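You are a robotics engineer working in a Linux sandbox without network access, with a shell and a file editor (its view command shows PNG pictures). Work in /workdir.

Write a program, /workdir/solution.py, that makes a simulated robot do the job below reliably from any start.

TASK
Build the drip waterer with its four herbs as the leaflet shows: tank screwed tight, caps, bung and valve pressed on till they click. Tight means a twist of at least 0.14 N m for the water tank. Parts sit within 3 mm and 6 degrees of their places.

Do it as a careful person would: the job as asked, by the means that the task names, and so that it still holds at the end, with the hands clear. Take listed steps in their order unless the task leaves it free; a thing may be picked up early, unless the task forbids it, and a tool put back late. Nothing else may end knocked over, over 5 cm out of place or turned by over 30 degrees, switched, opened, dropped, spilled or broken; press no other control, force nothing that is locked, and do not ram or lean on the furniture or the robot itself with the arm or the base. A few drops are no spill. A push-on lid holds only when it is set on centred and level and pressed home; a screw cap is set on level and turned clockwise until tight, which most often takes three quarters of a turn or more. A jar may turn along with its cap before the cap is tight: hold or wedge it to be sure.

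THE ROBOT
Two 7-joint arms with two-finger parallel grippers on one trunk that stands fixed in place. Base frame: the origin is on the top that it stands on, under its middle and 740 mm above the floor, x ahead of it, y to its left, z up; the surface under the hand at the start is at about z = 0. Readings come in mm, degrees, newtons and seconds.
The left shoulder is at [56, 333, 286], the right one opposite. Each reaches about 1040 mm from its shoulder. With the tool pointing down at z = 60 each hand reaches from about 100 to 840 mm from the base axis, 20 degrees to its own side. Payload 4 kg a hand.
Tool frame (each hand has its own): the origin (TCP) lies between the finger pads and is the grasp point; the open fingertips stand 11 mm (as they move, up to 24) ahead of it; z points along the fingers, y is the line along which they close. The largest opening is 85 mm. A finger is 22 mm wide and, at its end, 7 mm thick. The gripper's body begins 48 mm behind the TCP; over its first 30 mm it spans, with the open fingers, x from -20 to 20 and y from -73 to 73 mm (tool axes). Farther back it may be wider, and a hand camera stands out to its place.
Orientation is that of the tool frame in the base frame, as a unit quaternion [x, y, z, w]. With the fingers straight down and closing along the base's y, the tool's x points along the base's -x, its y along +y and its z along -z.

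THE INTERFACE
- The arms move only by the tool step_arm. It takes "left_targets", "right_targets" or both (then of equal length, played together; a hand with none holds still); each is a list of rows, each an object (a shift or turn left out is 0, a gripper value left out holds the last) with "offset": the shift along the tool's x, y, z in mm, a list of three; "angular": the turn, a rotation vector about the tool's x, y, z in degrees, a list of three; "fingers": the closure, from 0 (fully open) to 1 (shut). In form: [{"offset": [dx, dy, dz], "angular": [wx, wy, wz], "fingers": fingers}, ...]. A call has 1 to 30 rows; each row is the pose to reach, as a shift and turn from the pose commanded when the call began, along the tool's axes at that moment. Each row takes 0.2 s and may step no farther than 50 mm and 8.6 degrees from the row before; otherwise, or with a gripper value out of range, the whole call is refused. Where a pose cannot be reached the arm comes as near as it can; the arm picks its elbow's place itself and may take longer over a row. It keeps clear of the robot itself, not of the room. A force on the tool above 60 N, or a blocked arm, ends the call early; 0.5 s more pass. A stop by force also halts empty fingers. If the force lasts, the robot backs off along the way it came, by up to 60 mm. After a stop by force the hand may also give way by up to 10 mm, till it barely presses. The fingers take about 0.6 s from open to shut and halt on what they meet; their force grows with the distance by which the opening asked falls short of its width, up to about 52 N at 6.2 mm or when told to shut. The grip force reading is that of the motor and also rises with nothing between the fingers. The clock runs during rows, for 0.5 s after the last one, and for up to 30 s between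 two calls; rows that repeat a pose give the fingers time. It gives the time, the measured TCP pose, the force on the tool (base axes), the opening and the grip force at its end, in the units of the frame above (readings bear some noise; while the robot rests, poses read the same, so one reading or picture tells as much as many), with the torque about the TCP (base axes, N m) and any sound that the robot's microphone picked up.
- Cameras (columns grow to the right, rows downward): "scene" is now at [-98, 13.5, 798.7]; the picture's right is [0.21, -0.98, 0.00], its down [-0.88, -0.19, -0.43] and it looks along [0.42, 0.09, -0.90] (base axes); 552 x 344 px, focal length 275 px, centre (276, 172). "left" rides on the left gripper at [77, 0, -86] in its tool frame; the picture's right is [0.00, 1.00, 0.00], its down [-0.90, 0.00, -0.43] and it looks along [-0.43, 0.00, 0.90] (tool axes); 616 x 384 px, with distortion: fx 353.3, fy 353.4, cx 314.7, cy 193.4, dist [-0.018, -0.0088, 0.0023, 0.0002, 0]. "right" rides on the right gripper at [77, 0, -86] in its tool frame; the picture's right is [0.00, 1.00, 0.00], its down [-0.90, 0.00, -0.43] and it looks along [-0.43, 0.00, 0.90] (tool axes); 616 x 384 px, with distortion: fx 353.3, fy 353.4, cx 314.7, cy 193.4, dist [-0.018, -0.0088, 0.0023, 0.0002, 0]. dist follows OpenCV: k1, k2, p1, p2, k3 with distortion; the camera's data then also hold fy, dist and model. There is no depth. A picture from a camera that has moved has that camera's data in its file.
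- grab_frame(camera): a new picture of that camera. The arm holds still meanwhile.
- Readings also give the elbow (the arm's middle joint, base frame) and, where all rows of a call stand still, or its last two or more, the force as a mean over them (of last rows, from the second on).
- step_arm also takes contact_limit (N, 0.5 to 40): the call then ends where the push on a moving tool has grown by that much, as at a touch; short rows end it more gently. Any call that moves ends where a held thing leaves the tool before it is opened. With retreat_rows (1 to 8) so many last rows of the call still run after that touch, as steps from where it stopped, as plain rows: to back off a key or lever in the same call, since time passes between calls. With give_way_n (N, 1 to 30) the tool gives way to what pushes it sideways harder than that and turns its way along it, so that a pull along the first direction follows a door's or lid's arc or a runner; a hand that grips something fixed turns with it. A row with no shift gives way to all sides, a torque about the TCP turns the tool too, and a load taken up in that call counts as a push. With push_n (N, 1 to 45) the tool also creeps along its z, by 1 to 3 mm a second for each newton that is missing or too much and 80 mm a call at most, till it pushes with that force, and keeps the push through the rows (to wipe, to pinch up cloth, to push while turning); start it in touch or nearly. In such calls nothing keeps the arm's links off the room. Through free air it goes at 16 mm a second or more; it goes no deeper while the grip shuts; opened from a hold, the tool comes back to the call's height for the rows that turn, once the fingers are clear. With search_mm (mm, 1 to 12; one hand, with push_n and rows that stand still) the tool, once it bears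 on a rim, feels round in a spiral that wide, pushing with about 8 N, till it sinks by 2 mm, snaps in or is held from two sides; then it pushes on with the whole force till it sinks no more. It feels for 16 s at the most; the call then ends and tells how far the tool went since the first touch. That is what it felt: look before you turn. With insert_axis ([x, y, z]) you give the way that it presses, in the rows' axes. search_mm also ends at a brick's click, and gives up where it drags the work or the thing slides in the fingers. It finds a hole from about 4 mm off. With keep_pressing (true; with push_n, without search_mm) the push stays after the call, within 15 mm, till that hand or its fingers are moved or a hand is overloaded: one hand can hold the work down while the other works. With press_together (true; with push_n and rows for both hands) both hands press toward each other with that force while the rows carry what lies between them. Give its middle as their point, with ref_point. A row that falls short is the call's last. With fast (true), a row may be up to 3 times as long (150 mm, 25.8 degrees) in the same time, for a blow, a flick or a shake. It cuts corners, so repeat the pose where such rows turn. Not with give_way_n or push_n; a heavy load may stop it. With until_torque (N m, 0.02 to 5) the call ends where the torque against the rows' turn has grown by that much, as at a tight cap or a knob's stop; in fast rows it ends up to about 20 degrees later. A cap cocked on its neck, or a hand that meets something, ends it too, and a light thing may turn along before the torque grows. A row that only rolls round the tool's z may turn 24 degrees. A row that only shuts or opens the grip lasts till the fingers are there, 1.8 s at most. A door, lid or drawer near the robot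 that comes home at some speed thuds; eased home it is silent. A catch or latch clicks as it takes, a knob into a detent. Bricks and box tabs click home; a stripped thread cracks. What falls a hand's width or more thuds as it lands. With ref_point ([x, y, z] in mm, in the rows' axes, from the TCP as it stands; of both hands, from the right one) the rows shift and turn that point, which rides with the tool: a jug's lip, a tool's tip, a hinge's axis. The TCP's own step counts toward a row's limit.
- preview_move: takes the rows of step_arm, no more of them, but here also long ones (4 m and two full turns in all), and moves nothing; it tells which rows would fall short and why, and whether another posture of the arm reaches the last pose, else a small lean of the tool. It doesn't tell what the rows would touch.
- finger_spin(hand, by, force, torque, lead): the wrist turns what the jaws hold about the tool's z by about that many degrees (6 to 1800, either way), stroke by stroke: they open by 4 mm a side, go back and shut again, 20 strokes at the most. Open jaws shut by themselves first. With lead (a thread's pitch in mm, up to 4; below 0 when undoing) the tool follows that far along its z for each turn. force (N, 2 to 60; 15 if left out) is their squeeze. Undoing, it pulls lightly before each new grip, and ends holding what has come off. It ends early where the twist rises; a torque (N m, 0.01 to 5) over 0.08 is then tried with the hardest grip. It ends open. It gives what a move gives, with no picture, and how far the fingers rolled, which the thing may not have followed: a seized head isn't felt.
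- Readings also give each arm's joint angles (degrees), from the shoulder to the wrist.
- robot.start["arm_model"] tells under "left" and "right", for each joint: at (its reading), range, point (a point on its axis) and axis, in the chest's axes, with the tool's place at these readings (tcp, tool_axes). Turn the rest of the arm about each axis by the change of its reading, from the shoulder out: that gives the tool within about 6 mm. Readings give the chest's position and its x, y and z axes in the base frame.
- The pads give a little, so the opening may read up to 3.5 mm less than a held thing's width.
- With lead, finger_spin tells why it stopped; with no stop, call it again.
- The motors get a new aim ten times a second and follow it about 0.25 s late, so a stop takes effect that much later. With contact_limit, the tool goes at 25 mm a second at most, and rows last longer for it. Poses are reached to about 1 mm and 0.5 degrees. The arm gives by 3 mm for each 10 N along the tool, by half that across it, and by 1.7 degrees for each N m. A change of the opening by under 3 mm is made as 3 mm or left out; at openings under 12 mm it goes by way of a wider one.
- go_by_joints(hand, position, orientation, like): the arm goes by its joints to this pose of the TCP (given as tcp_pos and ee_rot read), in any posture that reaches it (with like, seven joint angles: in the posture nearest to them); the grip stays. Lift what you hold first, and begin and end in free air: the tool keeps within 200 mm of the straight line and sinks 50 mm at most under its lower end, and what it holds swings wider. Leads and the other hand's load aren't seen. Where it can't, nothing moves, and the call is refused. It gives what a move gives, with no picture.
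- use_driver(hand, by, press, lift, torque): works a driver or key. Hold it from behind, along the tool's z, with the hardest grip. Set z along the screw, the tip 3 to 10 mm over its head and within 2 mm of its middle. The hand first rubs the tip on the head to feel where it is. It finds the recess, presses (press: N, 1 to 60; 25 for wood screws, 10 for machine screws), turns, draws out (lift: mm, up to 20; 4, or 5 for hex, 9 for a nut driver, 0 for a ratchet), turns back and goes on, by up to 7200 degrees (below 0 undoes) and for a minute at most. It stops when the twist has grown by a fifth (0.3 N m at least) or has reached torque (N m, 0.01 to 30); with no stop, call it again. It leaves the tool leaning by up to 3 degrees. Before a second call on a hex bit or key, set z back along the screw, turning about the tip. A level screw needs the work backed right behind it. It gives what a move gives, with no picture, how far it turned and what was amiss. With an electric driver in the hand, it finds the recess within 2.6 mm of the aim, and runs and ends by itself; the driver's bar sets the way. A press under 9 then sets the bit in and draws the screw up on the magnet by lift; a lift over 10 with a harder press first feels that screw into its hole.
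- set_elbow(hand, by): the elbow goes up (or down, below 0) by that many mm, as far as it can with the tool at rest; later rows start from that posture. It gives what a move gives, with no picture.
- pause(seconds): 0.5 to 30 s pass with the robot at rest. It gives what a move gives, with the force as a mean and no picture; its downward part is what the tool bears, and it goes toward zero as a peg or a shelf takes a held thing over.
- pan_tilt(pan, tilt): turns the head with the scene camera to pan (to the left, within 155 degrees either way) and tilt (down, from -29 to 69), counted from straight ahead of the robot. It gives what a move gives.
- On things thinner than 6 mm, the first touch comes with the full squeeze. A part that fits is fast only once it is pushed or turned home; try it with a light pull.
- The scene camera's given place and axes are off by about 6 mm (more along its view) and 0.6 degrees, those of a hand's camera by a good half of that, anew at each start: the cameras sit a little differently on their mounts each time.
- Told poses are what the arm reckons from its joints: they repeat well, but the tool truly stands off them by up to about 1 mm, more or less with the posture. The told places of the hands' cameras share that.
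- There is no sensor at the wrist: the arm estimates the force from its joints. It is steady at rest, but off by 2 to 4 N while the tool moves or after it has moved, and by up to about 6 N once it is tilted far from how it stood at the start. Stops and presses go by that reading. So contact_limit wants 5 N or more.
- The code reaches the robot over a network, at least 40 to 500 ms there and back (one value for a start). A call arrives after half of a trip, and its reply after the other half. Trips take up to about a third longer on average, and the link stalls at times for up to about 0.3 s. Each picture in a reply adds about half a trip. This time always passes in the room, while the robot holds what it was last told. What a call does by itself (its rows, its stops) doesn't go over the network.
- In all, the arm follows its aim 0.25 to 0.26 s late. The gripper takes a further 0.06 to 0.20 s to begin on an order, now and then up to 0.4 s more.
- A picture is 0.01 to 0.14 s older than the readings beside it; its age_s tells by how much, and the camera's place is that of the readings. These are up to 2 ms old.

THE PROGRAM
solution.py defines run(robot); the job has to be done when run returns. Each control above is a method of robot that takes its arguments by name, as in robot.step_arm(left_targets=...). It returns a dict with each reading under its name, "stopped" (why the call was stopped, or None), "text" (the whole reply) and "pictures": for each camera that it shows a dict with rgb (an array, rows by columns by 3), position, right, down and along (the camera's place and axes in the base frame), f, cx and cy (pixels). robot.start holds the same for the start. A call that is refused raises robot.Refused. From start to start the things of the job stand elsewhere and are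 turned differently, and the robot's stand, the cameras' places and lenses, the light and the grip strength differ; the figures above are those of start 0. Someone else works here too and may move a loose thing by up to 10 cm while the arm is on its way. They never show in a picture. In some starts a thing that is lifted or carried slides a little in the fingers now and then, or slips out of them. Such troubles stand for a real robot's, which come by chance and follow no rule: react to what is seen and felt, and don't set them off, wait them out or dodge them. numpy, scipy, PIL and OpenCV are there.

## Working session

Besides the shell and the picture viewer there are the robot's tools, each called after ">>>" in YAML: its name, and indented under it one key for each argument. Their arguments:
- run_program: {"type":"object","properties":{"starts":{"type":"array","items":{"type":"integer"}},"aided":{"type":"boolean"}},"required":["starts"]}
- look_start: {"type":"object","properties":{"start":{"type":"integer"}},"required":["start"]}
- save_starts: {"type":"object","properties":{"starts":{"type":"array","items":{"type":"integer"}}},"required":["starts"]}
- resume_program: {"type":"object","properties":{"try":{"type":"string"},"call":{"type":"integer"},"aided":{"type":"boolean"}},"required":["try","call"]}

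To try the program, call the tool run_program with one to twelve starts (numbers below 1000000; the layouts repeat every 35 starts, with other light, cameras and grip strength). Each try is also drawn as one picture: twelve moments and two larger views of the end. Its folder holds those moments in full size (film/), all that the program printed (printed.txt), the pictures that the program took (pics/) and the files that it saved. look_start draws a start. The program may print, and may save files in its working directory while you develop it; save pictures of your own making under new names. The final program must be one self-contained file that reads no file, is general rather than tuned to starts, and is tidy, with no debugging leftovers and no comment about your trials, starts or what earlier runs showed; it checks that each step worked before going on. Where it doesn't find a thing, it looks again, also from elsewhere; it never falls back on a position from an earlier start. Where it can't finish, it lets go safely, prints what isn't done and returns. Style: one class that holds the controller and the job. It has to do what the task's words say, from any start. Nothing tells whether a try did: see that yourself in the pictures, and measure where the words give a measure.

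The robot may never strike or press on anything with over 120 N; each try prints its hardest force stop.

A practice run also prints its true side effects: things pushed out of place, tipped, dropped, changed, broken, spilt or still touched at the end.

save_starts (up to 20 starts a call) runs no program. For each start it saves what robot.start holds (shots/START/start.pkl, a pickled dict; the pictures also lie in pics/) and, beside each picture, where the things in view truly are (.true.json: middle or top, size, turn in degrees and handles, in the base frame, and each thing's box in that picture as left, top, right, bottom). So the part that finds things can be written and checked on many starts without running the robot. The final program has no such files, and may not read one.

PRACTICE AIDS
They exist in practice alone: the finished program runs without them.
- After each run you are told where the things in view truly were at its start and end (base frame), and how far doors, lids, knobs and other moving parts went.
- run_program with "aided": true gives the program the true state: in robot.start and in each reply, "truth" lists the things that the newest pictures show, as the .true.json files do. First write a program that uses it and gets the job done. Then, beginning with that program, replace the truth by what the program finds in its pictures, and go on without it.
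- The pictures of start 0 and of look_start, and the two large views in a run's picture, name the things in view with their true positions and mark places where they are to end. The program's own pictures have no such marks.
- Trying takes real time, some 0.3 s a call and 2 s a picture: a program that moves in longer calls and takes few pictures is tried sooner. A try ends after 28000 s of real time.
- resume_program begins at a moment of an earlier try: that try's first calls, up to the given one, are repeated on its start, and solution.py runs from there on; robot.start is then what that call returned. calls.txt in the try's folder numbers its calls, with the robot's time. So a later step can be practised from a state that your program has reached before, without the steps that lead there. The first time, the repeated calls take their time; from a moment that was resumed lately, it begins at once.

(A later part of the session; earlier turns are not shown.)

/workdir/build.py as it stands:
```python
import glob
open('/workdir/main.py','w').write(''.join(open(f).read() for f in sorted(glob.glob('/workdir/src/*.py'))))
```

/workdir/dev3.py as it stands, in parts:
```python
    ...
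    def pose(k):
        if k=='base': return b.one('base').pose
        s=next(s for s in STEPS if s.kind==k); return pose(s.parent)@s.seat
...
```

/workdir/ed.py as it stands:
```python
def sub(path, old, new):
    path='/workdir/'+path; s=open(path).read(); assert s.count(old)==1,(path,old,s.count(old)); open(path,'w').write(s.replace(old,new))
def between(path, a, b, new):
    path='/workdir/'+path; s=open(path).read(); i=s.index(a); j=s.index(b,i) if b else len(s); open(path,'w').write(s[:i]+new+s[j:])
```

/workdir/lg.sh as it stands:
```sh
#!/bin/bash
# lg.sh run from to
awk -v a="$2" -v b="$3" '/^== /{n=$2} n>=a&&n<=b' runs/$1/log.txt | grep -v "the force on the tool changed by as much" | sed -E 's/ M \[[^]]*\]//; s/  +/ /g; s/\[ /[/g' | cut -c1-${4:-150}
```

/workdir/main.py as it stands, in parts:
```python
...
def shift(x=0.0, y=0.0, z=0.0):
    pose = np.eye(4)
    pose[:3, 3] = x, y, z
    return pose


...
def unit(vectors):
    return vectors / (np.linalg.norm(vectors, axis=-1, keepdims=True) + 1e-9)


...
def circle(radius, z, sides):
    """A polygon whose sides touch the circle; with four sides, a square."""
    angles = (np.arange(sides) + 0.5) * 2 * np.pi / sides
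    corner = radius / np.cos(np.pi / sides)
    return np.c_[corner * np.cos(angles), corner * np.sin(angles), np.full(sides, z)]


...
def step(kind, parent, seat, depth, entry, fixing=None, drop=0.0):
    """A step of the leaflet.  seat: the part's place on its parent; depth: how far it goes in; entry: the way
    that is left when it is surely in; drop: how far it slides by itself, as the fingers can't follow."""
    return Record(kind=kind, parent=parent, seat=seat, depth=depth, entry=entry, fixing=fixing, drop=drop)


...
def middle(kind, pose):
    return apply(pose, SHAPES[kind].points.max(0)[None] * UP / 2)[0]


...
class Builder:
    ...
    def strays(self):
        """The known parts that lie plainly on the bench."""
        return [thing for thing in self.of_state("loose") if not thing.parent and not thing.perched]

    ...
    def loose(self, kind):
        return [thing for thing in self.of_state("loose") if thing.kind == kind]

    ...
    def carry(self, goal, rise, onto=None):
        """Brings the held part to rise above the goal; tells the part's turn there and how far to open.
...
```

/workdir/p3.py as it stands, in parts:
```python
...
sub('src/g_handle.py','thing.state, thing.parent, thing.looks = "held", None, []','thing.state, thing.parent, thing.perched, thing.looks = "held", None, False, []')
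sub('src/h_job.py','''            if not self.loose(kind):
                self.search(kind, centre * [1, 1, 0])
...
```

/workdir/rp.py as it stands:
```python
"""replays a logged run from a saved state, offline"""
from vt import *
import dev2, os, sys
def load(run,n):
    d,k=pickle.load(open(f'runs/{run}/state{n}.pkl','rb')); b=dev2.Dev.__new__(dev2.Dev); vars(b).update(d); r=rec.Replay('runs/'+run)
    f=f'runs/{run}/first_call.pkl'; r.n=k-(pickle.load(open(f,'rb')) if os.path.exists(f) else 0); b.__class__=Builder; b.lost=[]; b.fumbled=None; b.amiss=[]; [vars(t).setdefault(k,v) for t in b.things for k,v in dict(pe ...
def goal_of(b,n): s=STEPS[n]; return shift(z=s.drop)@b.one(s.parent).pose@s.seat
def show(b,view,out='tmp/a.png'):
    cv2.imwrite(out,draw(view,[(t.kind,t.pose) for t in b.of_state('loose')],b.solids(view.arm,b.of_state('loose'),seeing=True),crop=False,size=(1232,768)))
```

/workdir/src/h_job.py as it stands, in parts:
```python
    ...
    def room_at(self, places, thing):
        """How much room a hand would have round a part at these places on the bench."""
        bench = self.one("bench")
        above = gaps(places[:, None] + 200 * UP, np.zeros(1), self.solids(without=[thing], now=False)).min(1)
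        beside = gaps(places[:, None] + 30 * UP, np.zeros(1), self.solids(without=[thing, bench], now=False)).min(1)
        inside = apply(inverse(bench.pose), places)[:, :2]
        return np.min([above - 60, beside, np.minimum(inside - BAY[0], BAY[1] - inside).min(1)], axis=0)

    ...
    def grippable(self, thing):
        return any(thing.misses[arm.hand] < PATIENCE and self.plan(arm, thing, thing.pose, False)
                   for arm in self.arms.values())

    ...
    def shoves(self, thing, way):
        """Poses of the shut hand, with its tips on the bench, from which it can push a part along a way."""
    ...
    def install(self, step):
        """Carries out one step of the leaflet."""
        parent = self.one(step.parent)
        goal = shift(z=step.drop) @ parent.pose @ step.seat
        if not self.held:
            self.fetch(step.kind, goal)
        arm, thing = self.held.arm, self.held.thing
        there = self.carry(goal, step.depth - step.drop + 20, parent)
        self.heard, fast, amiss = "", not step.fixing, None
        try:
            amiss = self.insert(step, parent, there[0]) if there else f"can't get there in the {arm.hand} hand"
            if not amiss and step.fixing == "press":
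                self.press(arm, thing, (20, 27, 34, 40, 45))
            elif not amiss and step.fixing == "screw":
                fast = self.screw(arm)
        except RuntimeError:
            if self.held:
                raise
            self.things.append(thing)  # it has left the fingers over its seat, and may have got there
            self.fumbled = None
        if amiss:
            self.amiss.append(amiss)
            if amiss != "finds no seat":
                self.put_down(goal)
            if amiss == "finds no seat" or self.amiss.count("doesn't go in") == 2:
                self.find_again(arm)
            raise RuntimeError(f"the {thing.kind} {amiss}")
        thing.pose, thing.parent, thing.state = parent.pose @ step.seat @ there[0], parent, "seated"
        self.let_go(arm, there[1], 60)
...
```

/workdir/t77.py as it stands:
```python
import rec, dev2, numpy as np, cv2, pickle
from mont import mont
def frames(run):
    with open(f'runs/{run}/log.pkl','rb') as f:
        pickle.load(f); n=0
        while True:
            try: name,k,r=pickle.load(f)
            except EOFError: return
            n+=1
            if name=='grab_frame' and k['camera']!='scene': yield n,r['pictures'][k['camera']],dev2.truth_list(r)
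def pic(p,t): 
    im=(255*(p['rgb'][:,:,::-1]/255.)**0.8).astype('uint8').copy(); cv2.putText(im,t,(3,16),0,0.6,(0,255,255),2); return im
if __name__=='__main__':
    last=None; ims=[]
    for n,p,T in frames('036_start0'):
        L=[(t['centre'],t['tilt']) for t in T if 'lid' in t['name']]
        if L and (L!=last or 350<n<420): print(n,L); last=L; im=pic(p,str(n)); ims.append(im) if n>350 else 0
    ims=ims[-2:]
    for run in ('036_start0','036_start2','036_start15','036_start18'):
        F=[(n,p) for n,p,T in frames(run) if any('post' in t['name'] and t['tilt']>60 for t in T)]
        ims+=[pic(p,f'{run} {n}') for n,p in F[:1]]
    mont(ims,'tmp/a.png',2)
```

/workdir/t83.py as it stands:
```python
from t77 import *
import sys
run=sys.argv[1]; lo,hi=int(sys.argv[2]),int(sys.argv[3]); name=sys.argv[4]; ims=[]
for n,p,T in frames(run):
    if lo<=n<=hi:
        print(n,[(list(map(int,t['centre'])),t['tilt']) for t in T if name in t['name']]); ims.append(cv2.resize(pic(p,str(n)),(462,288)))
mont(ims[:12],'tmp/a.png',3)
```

View /workdir/tmp/a.png

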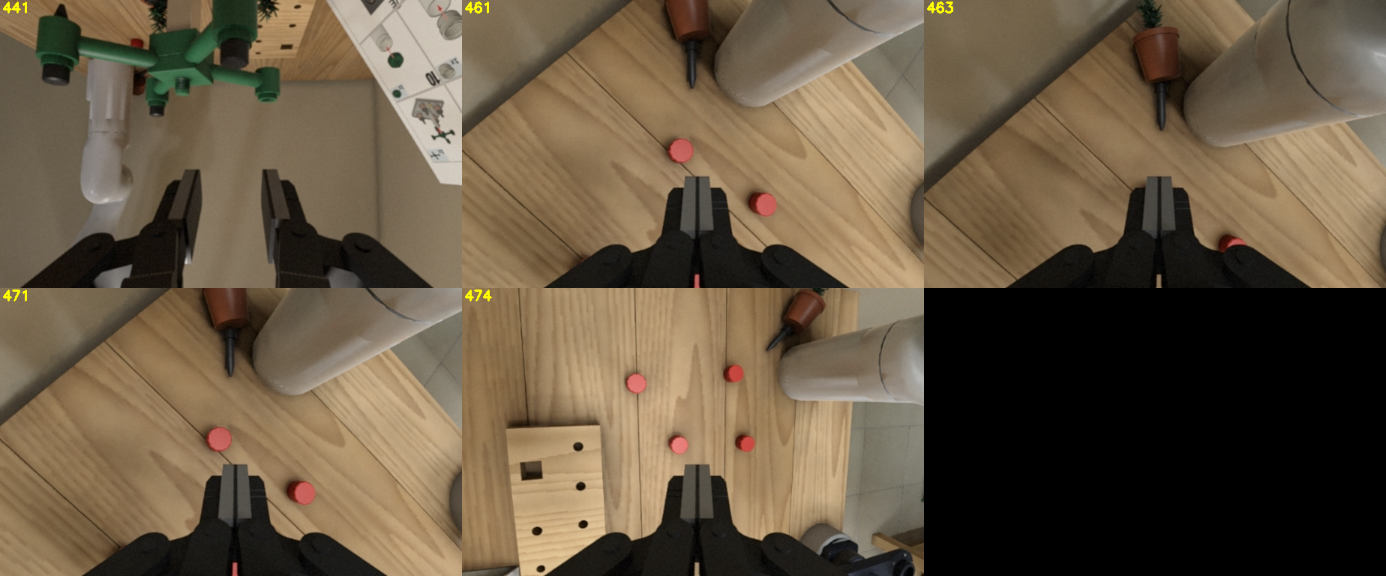

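```bash
cd /workdir && export OMP_NUM_THREADS=1 && python3 t83.py 047_start3 1640 1935 lid | grep -v "\[\]" | head; python3 t83.py 047_start3 1640 1690 lid >/dev/null; ./lg.sh 047_start0 0 18 125 | grep -B3 -A3 "NOT FOUND" | head -20
```

```text
1662 [([298, -337, 299], 0)]
1665 [([298, -337, 299], 0)]
1682 [([298, -337, 299], 0)]
1684 [([298, -337, 299], 0)]
1687 [([298, -337, 299], 0)]
1783 [([298, -337, 299], 0)]
1811 [([298, -337, 299], 0)]
1837 [([298, -337, 299], 0)]
 [191] sits herb sup 0.94 n 115 ch [-0.5 0.7 -1.5 0.5 0.2 0. ] at [176.2 115. 56. ] err [-1.8 1. -2. ] (91.0, 0)
== 4 herb call 191 t 384.7 cpu 81
 search valve [233.6 22.2 0. ] call 191
 NOT FOUND valve 539 seen [('valve', [247.0, 19.0, 9.0], 90, 426)]
 pick left herb [282.2 20.7 25.2] seated
 confirm 549 True herb [282.5 19.9 25.2] 81 [-1. -0.2] ([283.0, 20.0, 25.0], 81)
 picked True o 49.6 tilt 44
```

View /workdir/tmp/a.png

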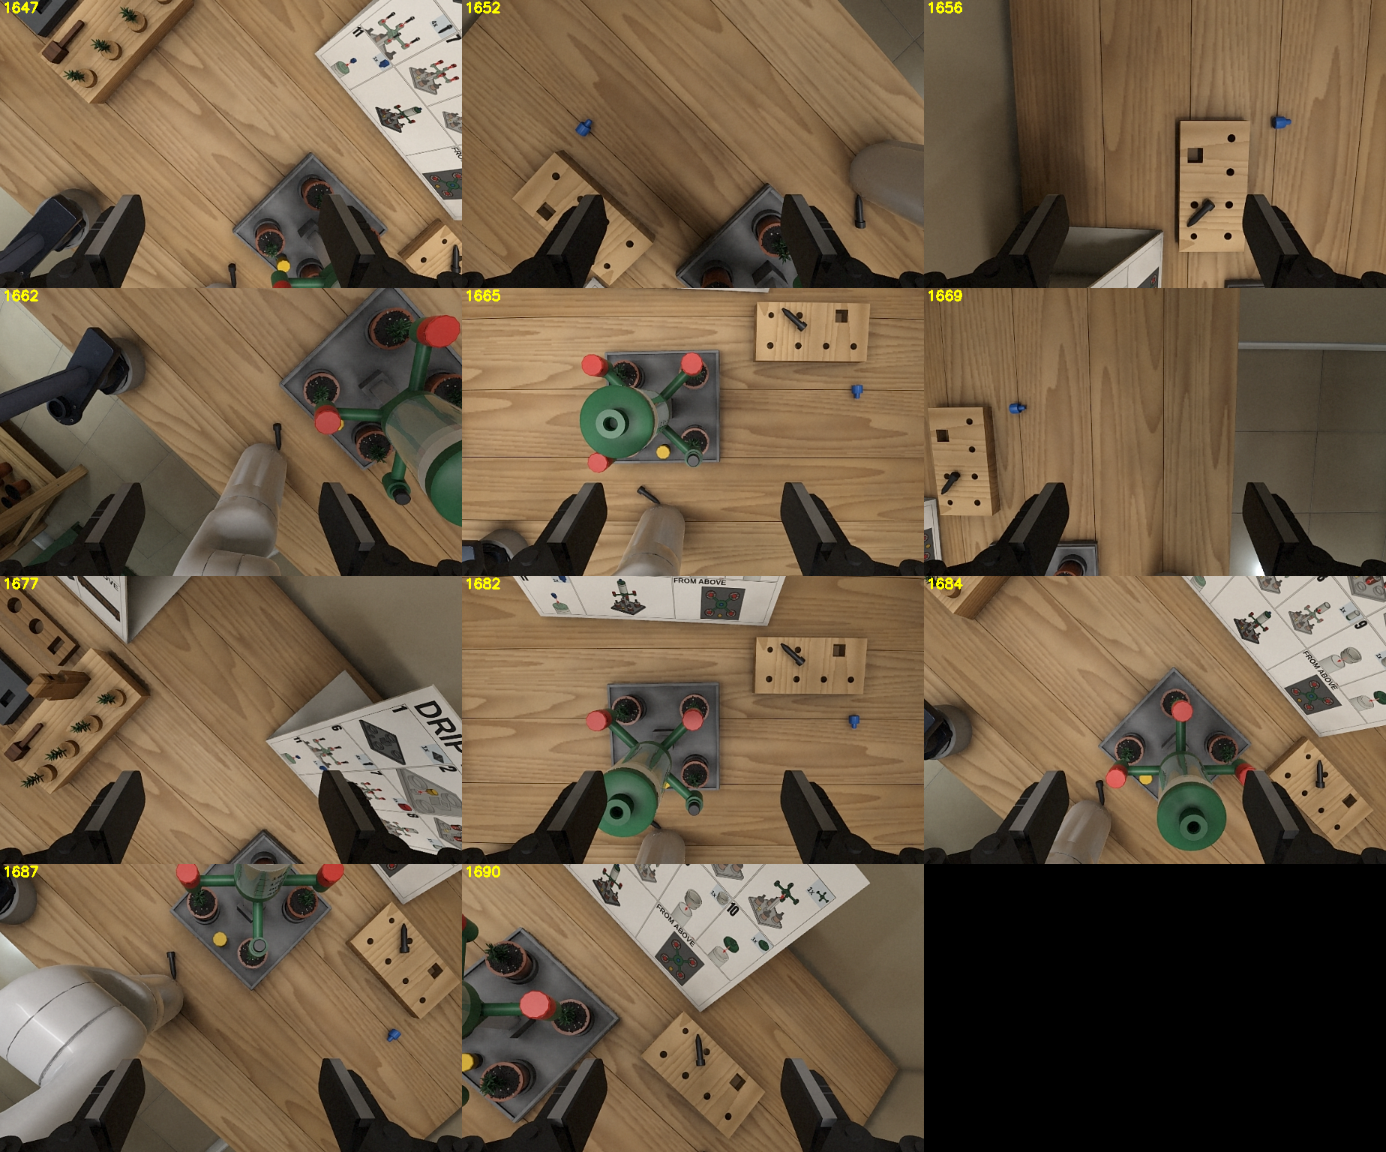

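```bash
cd /workdir && export OMP_NUM_THREADS=1 && python3 - <<'E'
from ed import *
sub('src/h_job.py','''        there = self.carry(goal, step.depth - step.drop + 20, parent)
        self.heard, fast, amiss = "", not step.fixing, None
        try:
''','''        there, fast, amiss = (np.eye(4), self.held.width + 15), not step.fixing, None
        try:
            there, self.heard = self.carry(goal, step.depth - step.drop + 20, parent), ""
''')
sub('src/h_job.py','''            if self.held:
                raise
            self.things.append(thing)''','''            if self.held or np.linalg.norm((thing.pose - goal)[:2, 3]) > 30:
                raise
            self.things.append(thing)''')
sub('src/h_job.py','''            self.fumbled = None
        if amiss:''','''            self.fumbled = None
        if amiss:''')
E
python3 build.py; python3 - <<'E'
from rp import *
import time
b=load('047_start1',4); t=b.loose('herb')[0]; c=middle('herb',t.pose); print(c,t.pose[:3,2],[(x.kind,middle(x.kind,x.pose).round()) for x in b.strays() if np.linalg.norm(middle(x.kind,x.pose)-c)<160])
P=t.pose.copy()
for d in [(0,0),(0,15),(0,30),(0,45),(30,0),(60,0),(60,20),(100,0),(23,-20)]:
    t.pose=shift(*d)@P; t0=time.time(); print(d,b.grippable(t),b.room_at(middle('herb',t.pose)[None]*[1,1,0],t).round(),'%.1f'%(time.time()-t0))
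t.pose=P
for way in 60*unit(circle(1,0,24)): print(way[:2].round(),len(b.shoves(t,way)),end='; ')
E
```

```text
[ 164.8 -459.    25.2] [ 0.1 -1.   0.2] [('herb', array([ 165., -459.,   25.])), ('cap', array([ 193., -323.,   10.])), ('dripper', array([ 128., -389.,    6.]))]
(0, 0) True [-29.] 1.3
(0, 15) True [-14.] 1.0
(0, 30) True [1.] 1.0
(0, 45) True [4.] 1.0
(30, 0) True [-29.] 0.8
(60, 0) True [-29.] 0.7
(60, 20) True [-9.] 0.6
(100, 0) True [-29.] 0.6
(23, -20) False [-49.] 1.7
[59.  8.] 0; [55. 23.] 0; [48. 37.] 0; [37. 48.] 0; [23. 55.] 0; [ 8. 59.] 0; [-8. 59.] 0; [-23.  55.] 0; [-37.  48.] 0; [-48.  37.] 2; [-55.  23.] 7; [-59.   8.] 11; [-59.  -8.] 12; [-55. -23.] 10; [-48. -37.] 8; [-37. -48.] 10; [-23. -55.] 14; [ -8. -59.] 13; [  8. -59.] 12; [ 23. -55.] 10; [ 37. -48.] 1; [ 48. -37.] 0; [ 55. -23.] 0; [59. -8.] 0; 
```

```bash
cd /workdir; wc -l src/*.py; cat src/h_job.py
```

```text
   194 src/a_geom.py
   163 src/b_kit.py
   396 src/c_see.py
   321 src/d_arm.py
   121 src/e_look.py
   236 src/f_find.py
   159 src/g_handle.py
   363 src/h_job.py
  1953 total

    # --------------------------------------------------------------------- fetching

    def choose(self, things, goal, seated):
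        """The cheapest pair of an arm and one of the parts for a move to the goal, with its cost; or None."""
        pairs = []
        for thing, arm in itertools.product(things, sorted(self.arms.values(), key=self.handover)):
            extra = self.handover(arm) + 8 * max(0, thing.misses[arm.hand] - 1)
            extra += 200 * (seated and any(arm.hand in amiss for amiss in self.amiss))
            if thing.misses[arm.hand] < PATIENCE and all(cost > extra + 15 for cost, _, _ in pairs):
                ways = self.plan(arm, thing, goal, seated)
                if ways:
                    pairs.append((ways.cost.min() + extra + 30 * (1 - thing.quality), arm, thing))
        return min(pairs, key=lambda pair: pair[0], default=None)

    def room_at(self, places, thing):
        """How much room a hand would have round a part at these places on the bench."""
        bench = self.one("bench")
        above = gaps(places[:, None] + 200 * UP, np.zeros(1), self.solids(without=[thing], now=False)).min(1)
        beside = gaps(places[:, None] + 30 * UP, np.zeros(1), self.solids(without=[thing, bench], now=False)).min(1)
        inside = apply(inverse(bench.pose), places)[:, :2]
        return np.min([above - 60, beside, np.minimum(inside - BAY[0], BAY[1] - inside).min(1)], axis=0)

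    def clearings(self, thing, goal, tilts):
        """Yields poses with these tilts at roomy places for a part on its way to the goal, the handiest first."""
        cells = self.bay_cells(25)
        scores = np.minimum(self.room_at(cells, thing), 90) - cdist(cells, [goal[:3, 3], thing.pose[:3, 3]]).sum(1) / 20
        for _ in range(12):
            place = cells[np.argmax(scores)]
            scores[np.linalg.norm(cells - place, axis=1) < 90] = -np.inf
            for tilt in tilts:
                for heading in range(0, 360 if tilt else 1, 90):
                    yield resting(thing.kind, tilt, heading, *place[:2])

    def onward(self, thing, pose, goal):
        """What it would cost to bring a part from this pose to the goal, if need be by standing it up."""
        start, misses = thing.pose, thing.misses
        thing.pose, thing.misses = pose, dict.fromkeys(HANDS, 0)
        way, extra = self.choose([thing], goal, True), 0
        if not way and pose[2, 2] < 0.9 and 0 in SHAPES[thing.kind].lays:
            upright = resting(thing.kind, 0, 0, *middle(thing.kind, pose)[:2])
            way, extra = self.choose([thing], upright, False), 60 + self.onward(thing, upright, goal)
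        thing.pose, thing.misses = start, misses
        return way[0] + extra if way else 1000

    def grippable(self, thing):
        return any(thing.misses[arm.hand] < PATIENCE and self.plan(arm, thing, thing.pose, False)
                   for arm in self.arms.values())

    def relay(self, thing, goal=None):
        """Moves or turns a part on the bench, such that it can then go to the goal; tells if there is a way."""
        plans, toward = [], thing.pose if goal is None else goal
        for pose in self.clearings(thing, toward, SHAPES[thing.kind].lays) if self.grippable(thing) else []:
            there = self.choose([thing], pose, False)
            if there:
                plans.append((there[0] + (0 if goal is None else self.onward(thing, pose, goal)), there[1], pose))
            costs = sorted(plan[0] for plan in plans if plan[0] < 1000)
            if len(costs) > 7 or (costs and costs[0] < 70 + 10 * len(costs)):
                break
        if plans:
            _, arm, pose = min(plans, key=lambda plan: plan[0])
            if self.pick(arm, thing, pose, False):
                self.put_down(toward, pose)
        return bool(plans)

    def make_room(self, thing):
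        """Frees a part that can't be gripped, by a push or by moving a neighbour; tells if there is a way."""
        def apart(other):
            return np.linalg.norm((middle(other.kind, other.pose) - middle(thing.kind, thing.pose))[:2])

        neighbours = sorted((other for other in self.strays() if 0 < apart(other) < 110), key=apart)
        return (not thing.parent and self.nudge(thing)) or any(self.relay(other) for other in neighbours)

    def shoves(self, thing, way):
        """Poses of the shut hand, with its tips on the bench, from which it can push a part along a way."""
        hand, centre = self.hand_balls(0), middle(thing.kind, thing.pose) * [1, 1, 0]
        tools = np.array([turn(z=a) @ turn(y=tilt) @ pointing(yaw, 0) for a, tilt in [(0, 0)] + list(
            itertools.product(range(0, 360, 45), (20, 38, 55))) for yaw in range(0, 360, 90)])
        tips = apply(tools, grid([-PAD_HALF, PAD_HALF], [-7, 7], [fingertip(0)]))
        tools[:, :3, 3] = centre - tips.mean(1) * [1, 1, 0] + (1.5 - tips[..., 2:].min(1)) * UP
        tools = np.vstack([shift(*aside * np.cross(UP, unit(way))) @ tools for aside in (0, 9, -9)])
        body = gather([(thing.pose, piece) for piece in SHAPES[thing.kind].pieces])
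        behind = np.arange(len(tools))
        while len(behind):
            tools[behind, :3, 3] -= 2.5 * unit(way)
            behind = behind[self.hand_gaps(tools[behind], hand, body).min(1) < 3]
        solids = self.solids(without=[thing], now=False)
        for move in (0 * way, 0.3 * way, 0.6 * way, way, way + 50 * UP):
            tools = tools[self.hand_gaps(shift(*move) @ tools, hand, solids).min(1) > 1] if len(tools) else tools
        return tools

    def nudge(self, thing):
        """Pushes a part that can't be gripped a little way toward more room; tells if there is a way."""
        ways, hand = 60 * unit(circle(1, 0, 24)), self.hand_balls(0)
        centre, (inner, radii) = middle(thing.kind, thing.pose), balls(SHAPES[thing.kind].pieces)
        passed = apply(thing.pose, inner) + np.linspace(0, ways, 5).reshape(-1, 1, 3)
        free = gaps(passed, radii, self.solids(without=[thing, self.one("bench")], now=False)).min(1).reshape(5, -1)
        scores = self.room_at(centre * [1, 1, 0] + 1.5 * ways, thing) + 10 * self.random.random(len(ways))
        for way in ways[[k for k in np.argsort(-scores) if free[1:, k].min() > min(free[0, k], 3) - 1.5][:12]]:
            tools = self.shoves(thing, way)
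            for arm in sorted(self.arms.values(), key=self.handover) if len(tools) else []:
                solids = self.solids(arm, now=False)
                found = self.options(arm, withdrawn(tools, HOVER), tools, (hand, hand), solids)
                if found:
                    last, good = self.follow(arm, found.joints, shift(*way) @ tools[found.index], 6)
                    found.cost += angle(tools[found.index, :3, 2], -UP) / 4
                    found.cost[~good | (self.arm_gaps(arm, last, solids) < 12)] = np.inf
                if found and np.isfinite(found.cost.min()):
                    self.engage(arm)
                    self.set_fingers(arm, 0)
                    best = self.reach(arm, found)
                    if best is not None:
                        self.shove(arm, thing, tools[found.index[best]], way)
                        return True
        return False

    def shove(self, arm, thing, start, way):
        """Comes down behind a part, pushes it along, and looks where it has got to."""
        hover = self.tool(arm)
        self.glide(arm, withdrawn(start, 25), pace=20)
        if not self.glide(arm, start, pace=5, contact_limit=6)["stopped"] or self.tool(arm)[2, 3] < start[2, 3] + 2:
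            self.glide(arm, shift(*way + UP) @ self.tool(arm), pace=5, contact_limit=10)
            thing.pose = shift(*0.8 * (self.tool(arm) - start)[:3, 3] * [1, 1, 0]) @ thing.pose
        self.glide(arm, shift(*-5 * unit(way)) @ self.tool(arm), withdrawn(self.tool(arm), 40), hover, pace=15)
        self.renew(thing)
        self.inspect(thing)

    def fetch(self, kind, goal):
        """Gets a part of this kind into a hand, held such that it can go to the goal."""
        for _ in range(12):
            places = {} if self.loose(kind) else {kind: goal[:3, 3]}
            places, self.lost = {**places, **{thing.kind: thing.pose[:3, 3] for thing in self.lost}}, []
            for wanted, place in places.items():
                if self.missing(wanted):
                    self.search(wanted, place * [1, 1, 0])
            things = [thing for thing in self.loose(kind) if thing.parent or thing.perched] or self.loose(kind)
            if not things:
                raise LookupError(f"no {kind} was found")
            best = self.choose(things, goal, True)
            thing = best[2] if best else things[self.random.integers(len(things))]
            if (not best or (kind == "cap" and thing.pose[2, 2] < 0.9)) and not (thing.inspected or thing.parent):
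                self.inspect(thing)
            elif best:
                if self.pick(best[1], thing, goal, True):
                    return
            elif not self.relay(thing, goal) and not self.make_room(thing):
                self.renew(thing)
                raise RuntimeError(f"the {kind} is out of reach")
        raise RuntimeError(f"no {kind} could be picked up")

    # ---------------------------------------------------------------------- fitting

    def push(self, arm, force, move=np.zeros(6), **extra):
        """Presses straight down, while the tool makes a move that is given in the base's axes."""
        axes = self.tool(arm)[:3, :3]
        rows = [{"offset": list(share * move[:3] @ axes), "angular": list(share * move[3:] @ axes)}
                for share in (0.25, 0.5, 0.75, 1, 1, 1)]
        return self.command("step_arm", **{arm.hand + "_targets": rows}, push_n=force, insert_axis=list(-axes[2]),
                            **extra)

    def locate(self, view, thing):
        """Measures a piece of the waterer anew, by what bears it if it is hidden; None if it isn't where it was.

        The cross and what it bears can rock on the post; that tilt is in the pose given, but isn't kept.
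        """
        frame, rock = shift(*middle(thing.kind, thing.pose)), {"base": 0, "cross": 1.2}.get(thing.kind, 0.4)
        if thing.kind != "post":
            fit = self.fit(view, thing, [2, 2, 0.7, rock, rock, 0.7 * SHAPES[thing.kind].square], frame, reach=4)
            if fit.support > SEEN:
                self.update(thing, frame @ twist(fit.change * [1, 1, 0, 0, 0, 1]) @ inverse(frame) @ thing.pose)
                return fit.pose
        seen = self.locate(view, thing.parent) if thing.parent else None
        return None if seen is None else seen @ inverse(thing.parent.pose) @ thing.pose

    def insert(self, step, parent, spin):
        """Lowers the held part into its seat; tells what was amiss, if anything."""
        arm, thing = self.held.arm, self.held.thing
        firm = step.parent != "cross" or step.fixing == "screw"

        def left():
            return thing.pose[2, 3] - (parent.pose @ step.seat)[2, 3]

        for attempt, aside in enumerate((0, 0, 2.5, -2.5)):
            view = self.picture(arm)
            if self.measure_held(view) and SHAPES[thing.kind].size < 30 and "has slid" not in self.amiss:
                return "has slid"
            seen = self.locate(view, parent)
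            if seen is None and "finds no seat" not in self.amiss:
                return "finds no seat"
            end = (parent.pose if seen is None else seen) @ step.seat @ spin @ inverse(self.held.grip)
            end = shift(*aside * np.cross(UP, end[:3, 1])) @ end
            self.glide(arm, shift(z=step.depth + 4) @ end, pace=10)
            self.glide(arm, shift(z=step.drop - 1.5) @ end, pace=3, contact_limit=6)
            self.note(f"left {left():.1f}")
            if firm and left() > 1.5:
                self.push(arm, 12, **({"search_mm": 3} if attempt and left() > step.entry + 1 else {}))
                self.note(f"pushed, left {left():.1f}")
            if left() < step.entry:
                return None
            self.glide(arm, shift(z=step.depth + 20) @ end, pace=4)
        return "doesn't go in"

    def press(self, arm, thing, forces):
        """Pushes harder and harder, tipping along with the seat, till a snap has been heard; then eases off."""
        move = self.tipping(thing.kind, thing.pose)
        self.push(arm, 12, move)
        for force in forces:
            if "snap" not in self.heard:
                self.push(arm, force)
                self.note(f"pressed {force}")
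        self.push(arm, 6, -move)
        self.note("eased")

    def press_on_top(self, arm, thing):
        """Presses a part home with the shut fingertips."""
        tool, top = self.tool(arm), apply(thing.pose, UP[None] * SHAPES[thing.kind].points.max(0))[0]
        low = np.clip(-5 * tool[2, 0], -1, 1) * PAD_HALF
        end = shift(*top - apply(tool, np.array([[low, 0, fingertip(0)]]))[0]) @ tool
        self.glide(arm, shift(z=12) @ end, pace=10, opening=0)
        self.glide(arm, shift(z=-6) @ end, pace=3, contact_limit=6)
        self.press(arm, thing, (25, 35, 45, 45))
        self.glide(arm, shift(z=15) @ end, tool, pace=10)

    def screw(self, arm):
        """Turns the held part; tells whether it has got tight.  If it jams at once, it is undone again."""
        self.held, width, rolled, tight = None, self.held.width, 0, False
        while not tight and rolled < 3600:
            reply = self.command("finger_spin", hand=arm.hand, by=900, force=20, torque=TIGHT, lead=PITCH)
            rolled, tight = rolled + max(reply["fingers rolled"], 30), "torque asked" in (reply["stopped"] or "")
        self.note(f"spun {rolled}")
        if tight and rolled < 270:
            self.command("finger_spin", hand=arm.hand, by=-rolled - 90, force=20, lead=-PITCH)
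        elif tight:
            self.square_up(arm, width)
        return tight and rolled >= 270

    def square_up(self, arm, width):
        """Turns the cross, by the tight tank between the fingers, to the middle of its play on the post."""
        view, base, cross = self.picture(arm), self.one("base"), self.one("cross")
        self.locate(view, base)
        self.locate(view, cross)
        askew = np.clip((untwist(inverse(base.pose) @ cross.pose)[5] + 45) % 90 - 45, -2.5, 2.5)
        self.note(f"askew {askew:.1f}")
        if abs(askew) > 0.7:
            self.set_fingers(arm, width - SHAPES["tank"].squeeze)
            self.glide(arm, self.tool(arm) @ turn(z=askew))
            self.update(cross, cross.pose @ turn(z=-askew))

    def sits(self, arm, thing):
        """Tells whether a part shows in its seat, from here or else from two more places."""
        view, tools = self.picture(arm), []
        for _ in range(3):
            if view:
                fit = self.fit(view, thing, [1.5, 1.5, 3, 1.5, 1.5, 0.5 * SHAPES[thing.kind].square], reach=5)
                if fit.support > SEEN:
                    return True
                tools.append(self.tool(view.arm))
            view = self.look_at(middle(thing.kind, thing.pose), (220, 280), avoid=tools)
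        return False

    def install(self, step):
        """Carries out one step of the leaflet."""
        parent = self.one(step.parent)
        goal = shift(z=step.drop) @ parent.pose @ step.seat
        if not self.held:
            self.fetch(step.kind, goal)
        arm, thing = self.held.arm, self.held.thing
        there, fast, amiss = (np.eye(4), self.held.width + 15), not step.fixing, None
        try:
            there, self.heard = self.carry(goal, step.depth - step.drop + 20, parent), ""
            amiss = self.insert(step, parent, there[0]) if there else f"can't get there in the {arm.hand} hand"
            if not amiss and step.fixing == "press":
                self.press(arm, thing, (20, 27, 34, 40, 45))
            elif not amiss and step.fixing == "screw":
                fast = self.screw(arm)
        except RuntimeError:
            if self.held or np.linalg.norm((thing.pose - goal)[:2, 3]) > 30:
                raise
            self.things.append(thing)  # it has left the fingers over its seat, and may have got there
            self.fumbled = None
        if amiss:
            self.amiss.append(amiss)
            if amiss != "finds no seat":
                self.put_down(goal)
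            if amiss == "finds no seat" or self.amiss.count("doesn't go in") == 2:
                self.find_again(arm)
            raise RuntimeError(f"the {thing.kind} {amiss}")
        thing.pose, thing.parent, thing.state = parent.pose @ step.seat @ there[0], parent, "seated"
        self.let_go(arm, there[1], 60)
        if not self.sits(arm, thing):
            self.forget(thing)
            if step.fixing:
                self.find_again(arm)
            raise RuntimeError(f"the {thing.kind} isn't in its seat")
        if step.fixing == "press":
            if "snap" not in self.heard:
                self.press_on_top(arm, thing)
            fast = "snap" in self.heard
        if not fast:
            self.renew(thing)
            raise RuntimeError(f"the {thing.kind} isn't fast in its seat")

    def find_again(self, arm):
        """Finds the waterer, as far as it is built, after it may have been moved."""
        base, built = self.one("base"), self.of_state("seated")
        self.glide(arm, shift(z=60) @ self.tool(arm))
        SHAPES["waterer"] = shape([moved(piece, inverse(base.pose) @ thing.pose)
                                   for thing in [base] + built for piece in SHAPES[thing.kind].pieces])
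        self.update(base, self.find_fixture("waterer", base.pose, (540, 620), 130, 45, [base] + built).pose)
        tools = []
        for spread, reach in (([8, 8, 0, 0, 0, 3], 10), ([2, 2, 0, 0, 0, 0.7], 4)):
            view = self.look_at(base.pose[:3, 3] + 25 * UP, (320, 400, 480), avoid=tools)
            if view:
                tools.append(self.tool(view.arm))
                fit = self.fit(view, base, spread, reach=reach)
                if fit.support > SEEN:
                    self.update(base, fit.pose)

    def back_off(self):
        """Takes the hand away from where a part slipped out of it."""
        arm, self.fumbled = self.fumbled, None
        self.glide(arm, withdrawn(self.tool(arm), 60), contact_limit=10)
        self.set_fingers(arm, 85)

    def achieve(self, step):
        """Tries a step till it is done."""
        self.amiss = []
        for _ in range(8):
            try:
                if self.fumbled:
                    self.back_off()
                return self.install(step)
            except RuntimeError as trouble:
                print(f"Trying again, as {trouble}.")
        raise RuntimeError(f"the {step.kind} couldn't be fitted")

    def finish(self):
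        """Puts down what is still held and takes both hands away."""
        if self.held:
            self.put_down(self.held.thing.pose)
        for arm in self.arms.values():
            if not arm.parked:
                self.park(arm)

    def work(self, steps):
        steps = list(steps)
        try:
            if not self.things:
                self.survey()
            while steps:
                self.achieve(steps[0])
                del steps[0]
        except (RuntimeError, LookupError, self.robot.Refused) as trouble:
            print(f"Stopped, as {trouble}. Not fitted: {', '.join(step.kind for step in steps)}.")
        try:
            self.finish()
        except (RuntimeError, self.robot.Refused) as trouble:
            print(f"The hands aren't put away, as {trouble}.")
        return not steps


def run(robot):
    Builder(robot).work(STEPS)
```

```bash
cd /workdir; cat src/g_handle.py
```

```text
    # --------------------------------------------------------------------- handling

    def tipping(self, kind, goal):
        """The move by which a seat gives way when a part is pressed on: under a cap, the cross tips."""
        out = unit((goal - self.one("base").pose)[:3, 3] * [1, 1, 0]) * (kind == "cap")
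        return np.r_[6 * out, 11 * np.cross(UP, out)]

    def pressing(self, kind, goal):
        """The same as a motion of the whole room, with some to spare."""
        at = shift(*goal[:3, 3])
        return at @ twist(1.2 * self.tipping(kind, goal)) @ shift(z=-15 * (kind == "cap")) @ inverse(at)

    def descents(self, arm, width, ends, rise, solids, slant=False, then=np.eye(4)):
        """Postures for coming down to any of the tool poses round a part, with the opening to use."""
        found = None
        for opening, extra in ((width + 15, 0), (width + 7, 6)):
            hands = self.hand_balls(opening), self.hand_balls(width)
            more = self.options(arm, withdrawn(ends, rise, slant), ends, hands, solids, then=then)
            if more:
                more.cost, more.opening = more.cost + extra, np.full(len(more.cost), opening)
                found = join([found, more])
            if found and found.cost.min() < 6:
                break
        return found

    def plan(self, arm, thing, goal, seated, now=False):
        """Ways for an arm to pick a part up such that it can then set it down at the goal."""
        kind, pose, solids = thing.kind, thing.pose, self.solids(arm, [thing], now=now)
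        form, then, slants, ways = SHAPES[kind], self.pressing(kind, goal) if seated else np.eye(4), [], []
        for lean, roll in itertools.product([0] if seated and kind == "tank" else range(-165, 181, 15), (0, 15, 30)):
            froms, tos = spun(kind, pose, lean, roll), spun(kind, goal, lean, roll if goal is pose else 0)
            if len(froms) and len(tos):
                tilt = max(angle((poses[0] @ pointing(0, lean))[:3, 2], -UP) for poses in (froms, tos))
                if tilt < angle(pose[:3, 2], goal[:3, 2]) + (47 if seated else 65):
                    blind = 22 * seated * np.exp(-((lean + 52) / 28) ** 2)  # the fingers would hide the seat
                    slants.append((tilt / 3 + roll + blind, lean, froms, tos))
        for grasp in form.grasps[:1 if seated else None]:
            for cost, lean, froms, tos in sorted(slants, key=lambda each: each[0]):
                if any(way.cost.min() < cost + 8 for way in ways):
                    break
                high = seated or kind == "cross"  # held any lower, the cross's arms wedge on the fingers
                floors = [above_ground(kind, froms[0]), (UP, form.reach) if high else above_ground(kind, tos[0])]
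                grip, share = hold(kind, grasp, lean, floors)
                picks = share > 0.3 and self.descents(arm, grasp[2], froms @ grip, HOVER, solids, not thing.parent)
                places = picks and self.descents(arm, grasp[2], tos @ grip, 50, solids, then=then)
                if places:
                    onward = (self.duration(picks.joints, places.joints) + places.cost).min(1)
                    picks.cost += cost + onward + 25 * (1 - share)
                    for bump in thing.bumps:
                        picks.cost += 40 * (angle((froms @ grip)[picks.index, :3, 0], bump[:3, 0]) < 20)
                    picks.spins, picks.grips = inverse(pose) @ froms[picks.index], np.tile(grip, (len(onward), 1, 1))
                    picks.widths = np.full(len(onward), grasp[2])
                    ways.append(picks)
            if ways:
                break
        return join(ways)

    def reach(self, arm, ways):
        if not ways:
            return None
        ways.cost += self.duration(self.joints(arm), ways.joints)[0]
        return self.travel(arm, ways)

    def pick(self, arm, thing, goal, seated):
        """Looks at a part from close by and lifts it; tells whether it is then in the hand."""
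        self.engage(arm)
        ways = self.plan(arm, thing, goal, seated, now=True)
        if ways:
            ways.cost += 5 * thing.misses[arm.hand] * self.random.random(len(ways.cost))
        best = self.reach(arm, ways)
        thing.misses[arm.hand] += PATIENCE if best is None else 1
        if best is None:
            return False
        width = ways.widths[best]
        if self.opening(arm) < width + 25:
            self.set_fingers(arm, 85)
        hover, view = self.tool(arm), self.picture(arm)
        if not self.confirm(view, thing):
            return False
        end = thing.pose @ ways.spins[best] @ ways.grips[best]
        high, lower, low = (withdrawn(end, HOVER - way, not thing.parent) for way in (0, 10, 20))
        off = untwist(inverse(hover) @ high)
        room = self.hand_gaps(end[None], self.hand_balls(ways.opening[best]), self.solids(arm, [thing]))
        if np.linalg.norm(off[:3]) > 20 or np.linalg.norm(off[3:]) > 12 or room.min() < -0.5:
            return False
        self.glide(arm, lower, low, opening=ways.opening[best])
        if not self.glide(arm, end, pace=15, contact_limit=8)["stopped"] or self.tool(arm)[2, 3] < end[2, 3] + 1.5:
            self.set_fingers(arm, width - SHAPES[thing.kind].squeeze)
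            if abs(self.opening(arm) - width + 0.5) < 2.2:
                rest = untwist(inverse(self.tool(arm)) @ end) * [1, 0, 1, 0, 1, 0]
                self.held = Record(arm=arm, thing=thing, width=width, grip=twist(rest) @ inverse(ways.grips[best]))
                thing.state, thing.parent, thing.perched, thing.bumps = "held", None, False, []
            else:
                self.set_fingers(arm, ways.opening[best])
        else:
            thing.bumps.append(end)
        self.glide(arm, high, pace=15)
        return bool(self.held)

    def carry(self, goal, rise, onto=None):
        """Brings the held part to rise above the goal; tells the part's turn there and how far to open.

        It is best if the thing that it goes onto is in sight, and if the jaws lie along the axis that it tips about.
        """
        arm, thing, grip = self.held.arm, self.held.thing, self.held.grip
        self.engage(arm)
        poses = spun(thing.kind, goal, np.degrees(np.arctan2(grip[2, 0], -grip[2, 2])))
        then = self.pressing(thing.kind, goal) if onto else np.eye(4)
        ways = self.descents(arm, self.held.width, poses @ inverse(grip), rise, self.solids(arm), then=then)
        if ways and onto:
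            points = apply(onto.pose, SHAPES[onto.kind].points[::5])
            shown = in_sight(shift(z=rise) @ poses @ inverse(grip), points, self.held.width)
            askew = np.abs(poses[:, :3, 1] @ unit(self.tipping(thing.kind, goal)[:3]))
            ways.cost += 20 * (askew + np.exp(-shown / 0.1))[ways.index]
        best = self.reach(arm, ways)
        return None if best is None else (inverse(goal) @ poses[ways.index[best]], ways.opening[best])

    def fit_held(self, view, grip, spread):
        """Fits the held part, starting from a pose in the tool."""
        tool, thing = self.tool(self.held.arm), self.held.thing
        thing.pose = tool @ grip
        return self.fit(view, thing, spread, tool @ shift(z=fingertip(self.held.width) - 12))

    def measure_held(self, view):
        """Measures how the part lies in the fingers; tells whether it has slid, which has to fit clearly better."""
        held, tool = self.held, self.tool(self.held.arm)
        stayed = self.fit_held(view, held.grip, [0.8, 0.8, 0.5, 0.3, 0.6, 0.3])
        starts = [shift(z=z) for z in range(-8, 13, 4)] + [shift(x=x) for x in (-8, -4, 4, 8)]
        fits = [self.fit_held(view, start @ held.grip, [3, 0.8, 3, 0.3, 4, 0.3]) for start in starts]
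        pads = inverse(tool @ shift(z=fingertip(held.width) - 12))
        slides = np.array([untwist(pads @ fit.pose @ inverse(pads @ tool @ held.grip)) for fit in fits])
        scores = [fit.support for fit in fits] - 0.015 * np.linalg.norm(slides * np.repeat([1, 0.7], 3), axis=1)
        slid = stayed.support < 0.72 and max(scores) > max(stayed.support + 0.05, 0.4)
        if slid or stayed.support > 0.48:
            held.grip = inverse(tool) @ (fits[np.argmax(scores)] if slid else stayed).pose
        held.thing.pose = tool @ held.grip
        return slid

    def let_go(self, arm, opening, rise):
        self.held = None
        self.set_fingers(arm, opening)
        self.glide(arm, shift(z=rise) @ self.tool(arm), pace=12)

    def put_down(self, toward, *chosen):
        """Sets the held part on the bench: at a chosen pose, or else at a clearing, if need be on its end."""
        arm, thing = self.held.arm, self.held.thing
        spare = (self.clearings(thing, toward, tilts) for tilts in (SHAPES[thing.kind].lays, [0]))
        for goal in itertools.chain(chosen, *spare):
            there = self.carry(goal, 50)
            if there:
                self.measure_held(self.picture(arm))
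                end = goal @ there[0] @ inverse(self.held.grip)
                self.glide(arm, shift(z=10) @ end, shift(z=-1) @ end, pace=10, contact_limit=5)
                thing.pose = goal
                self.renew(thing)
                self.let_go(arm, there[1], HOVER)
                return
        raise RuntimeError(f"there is no place to put the {thing.kind} down")
```

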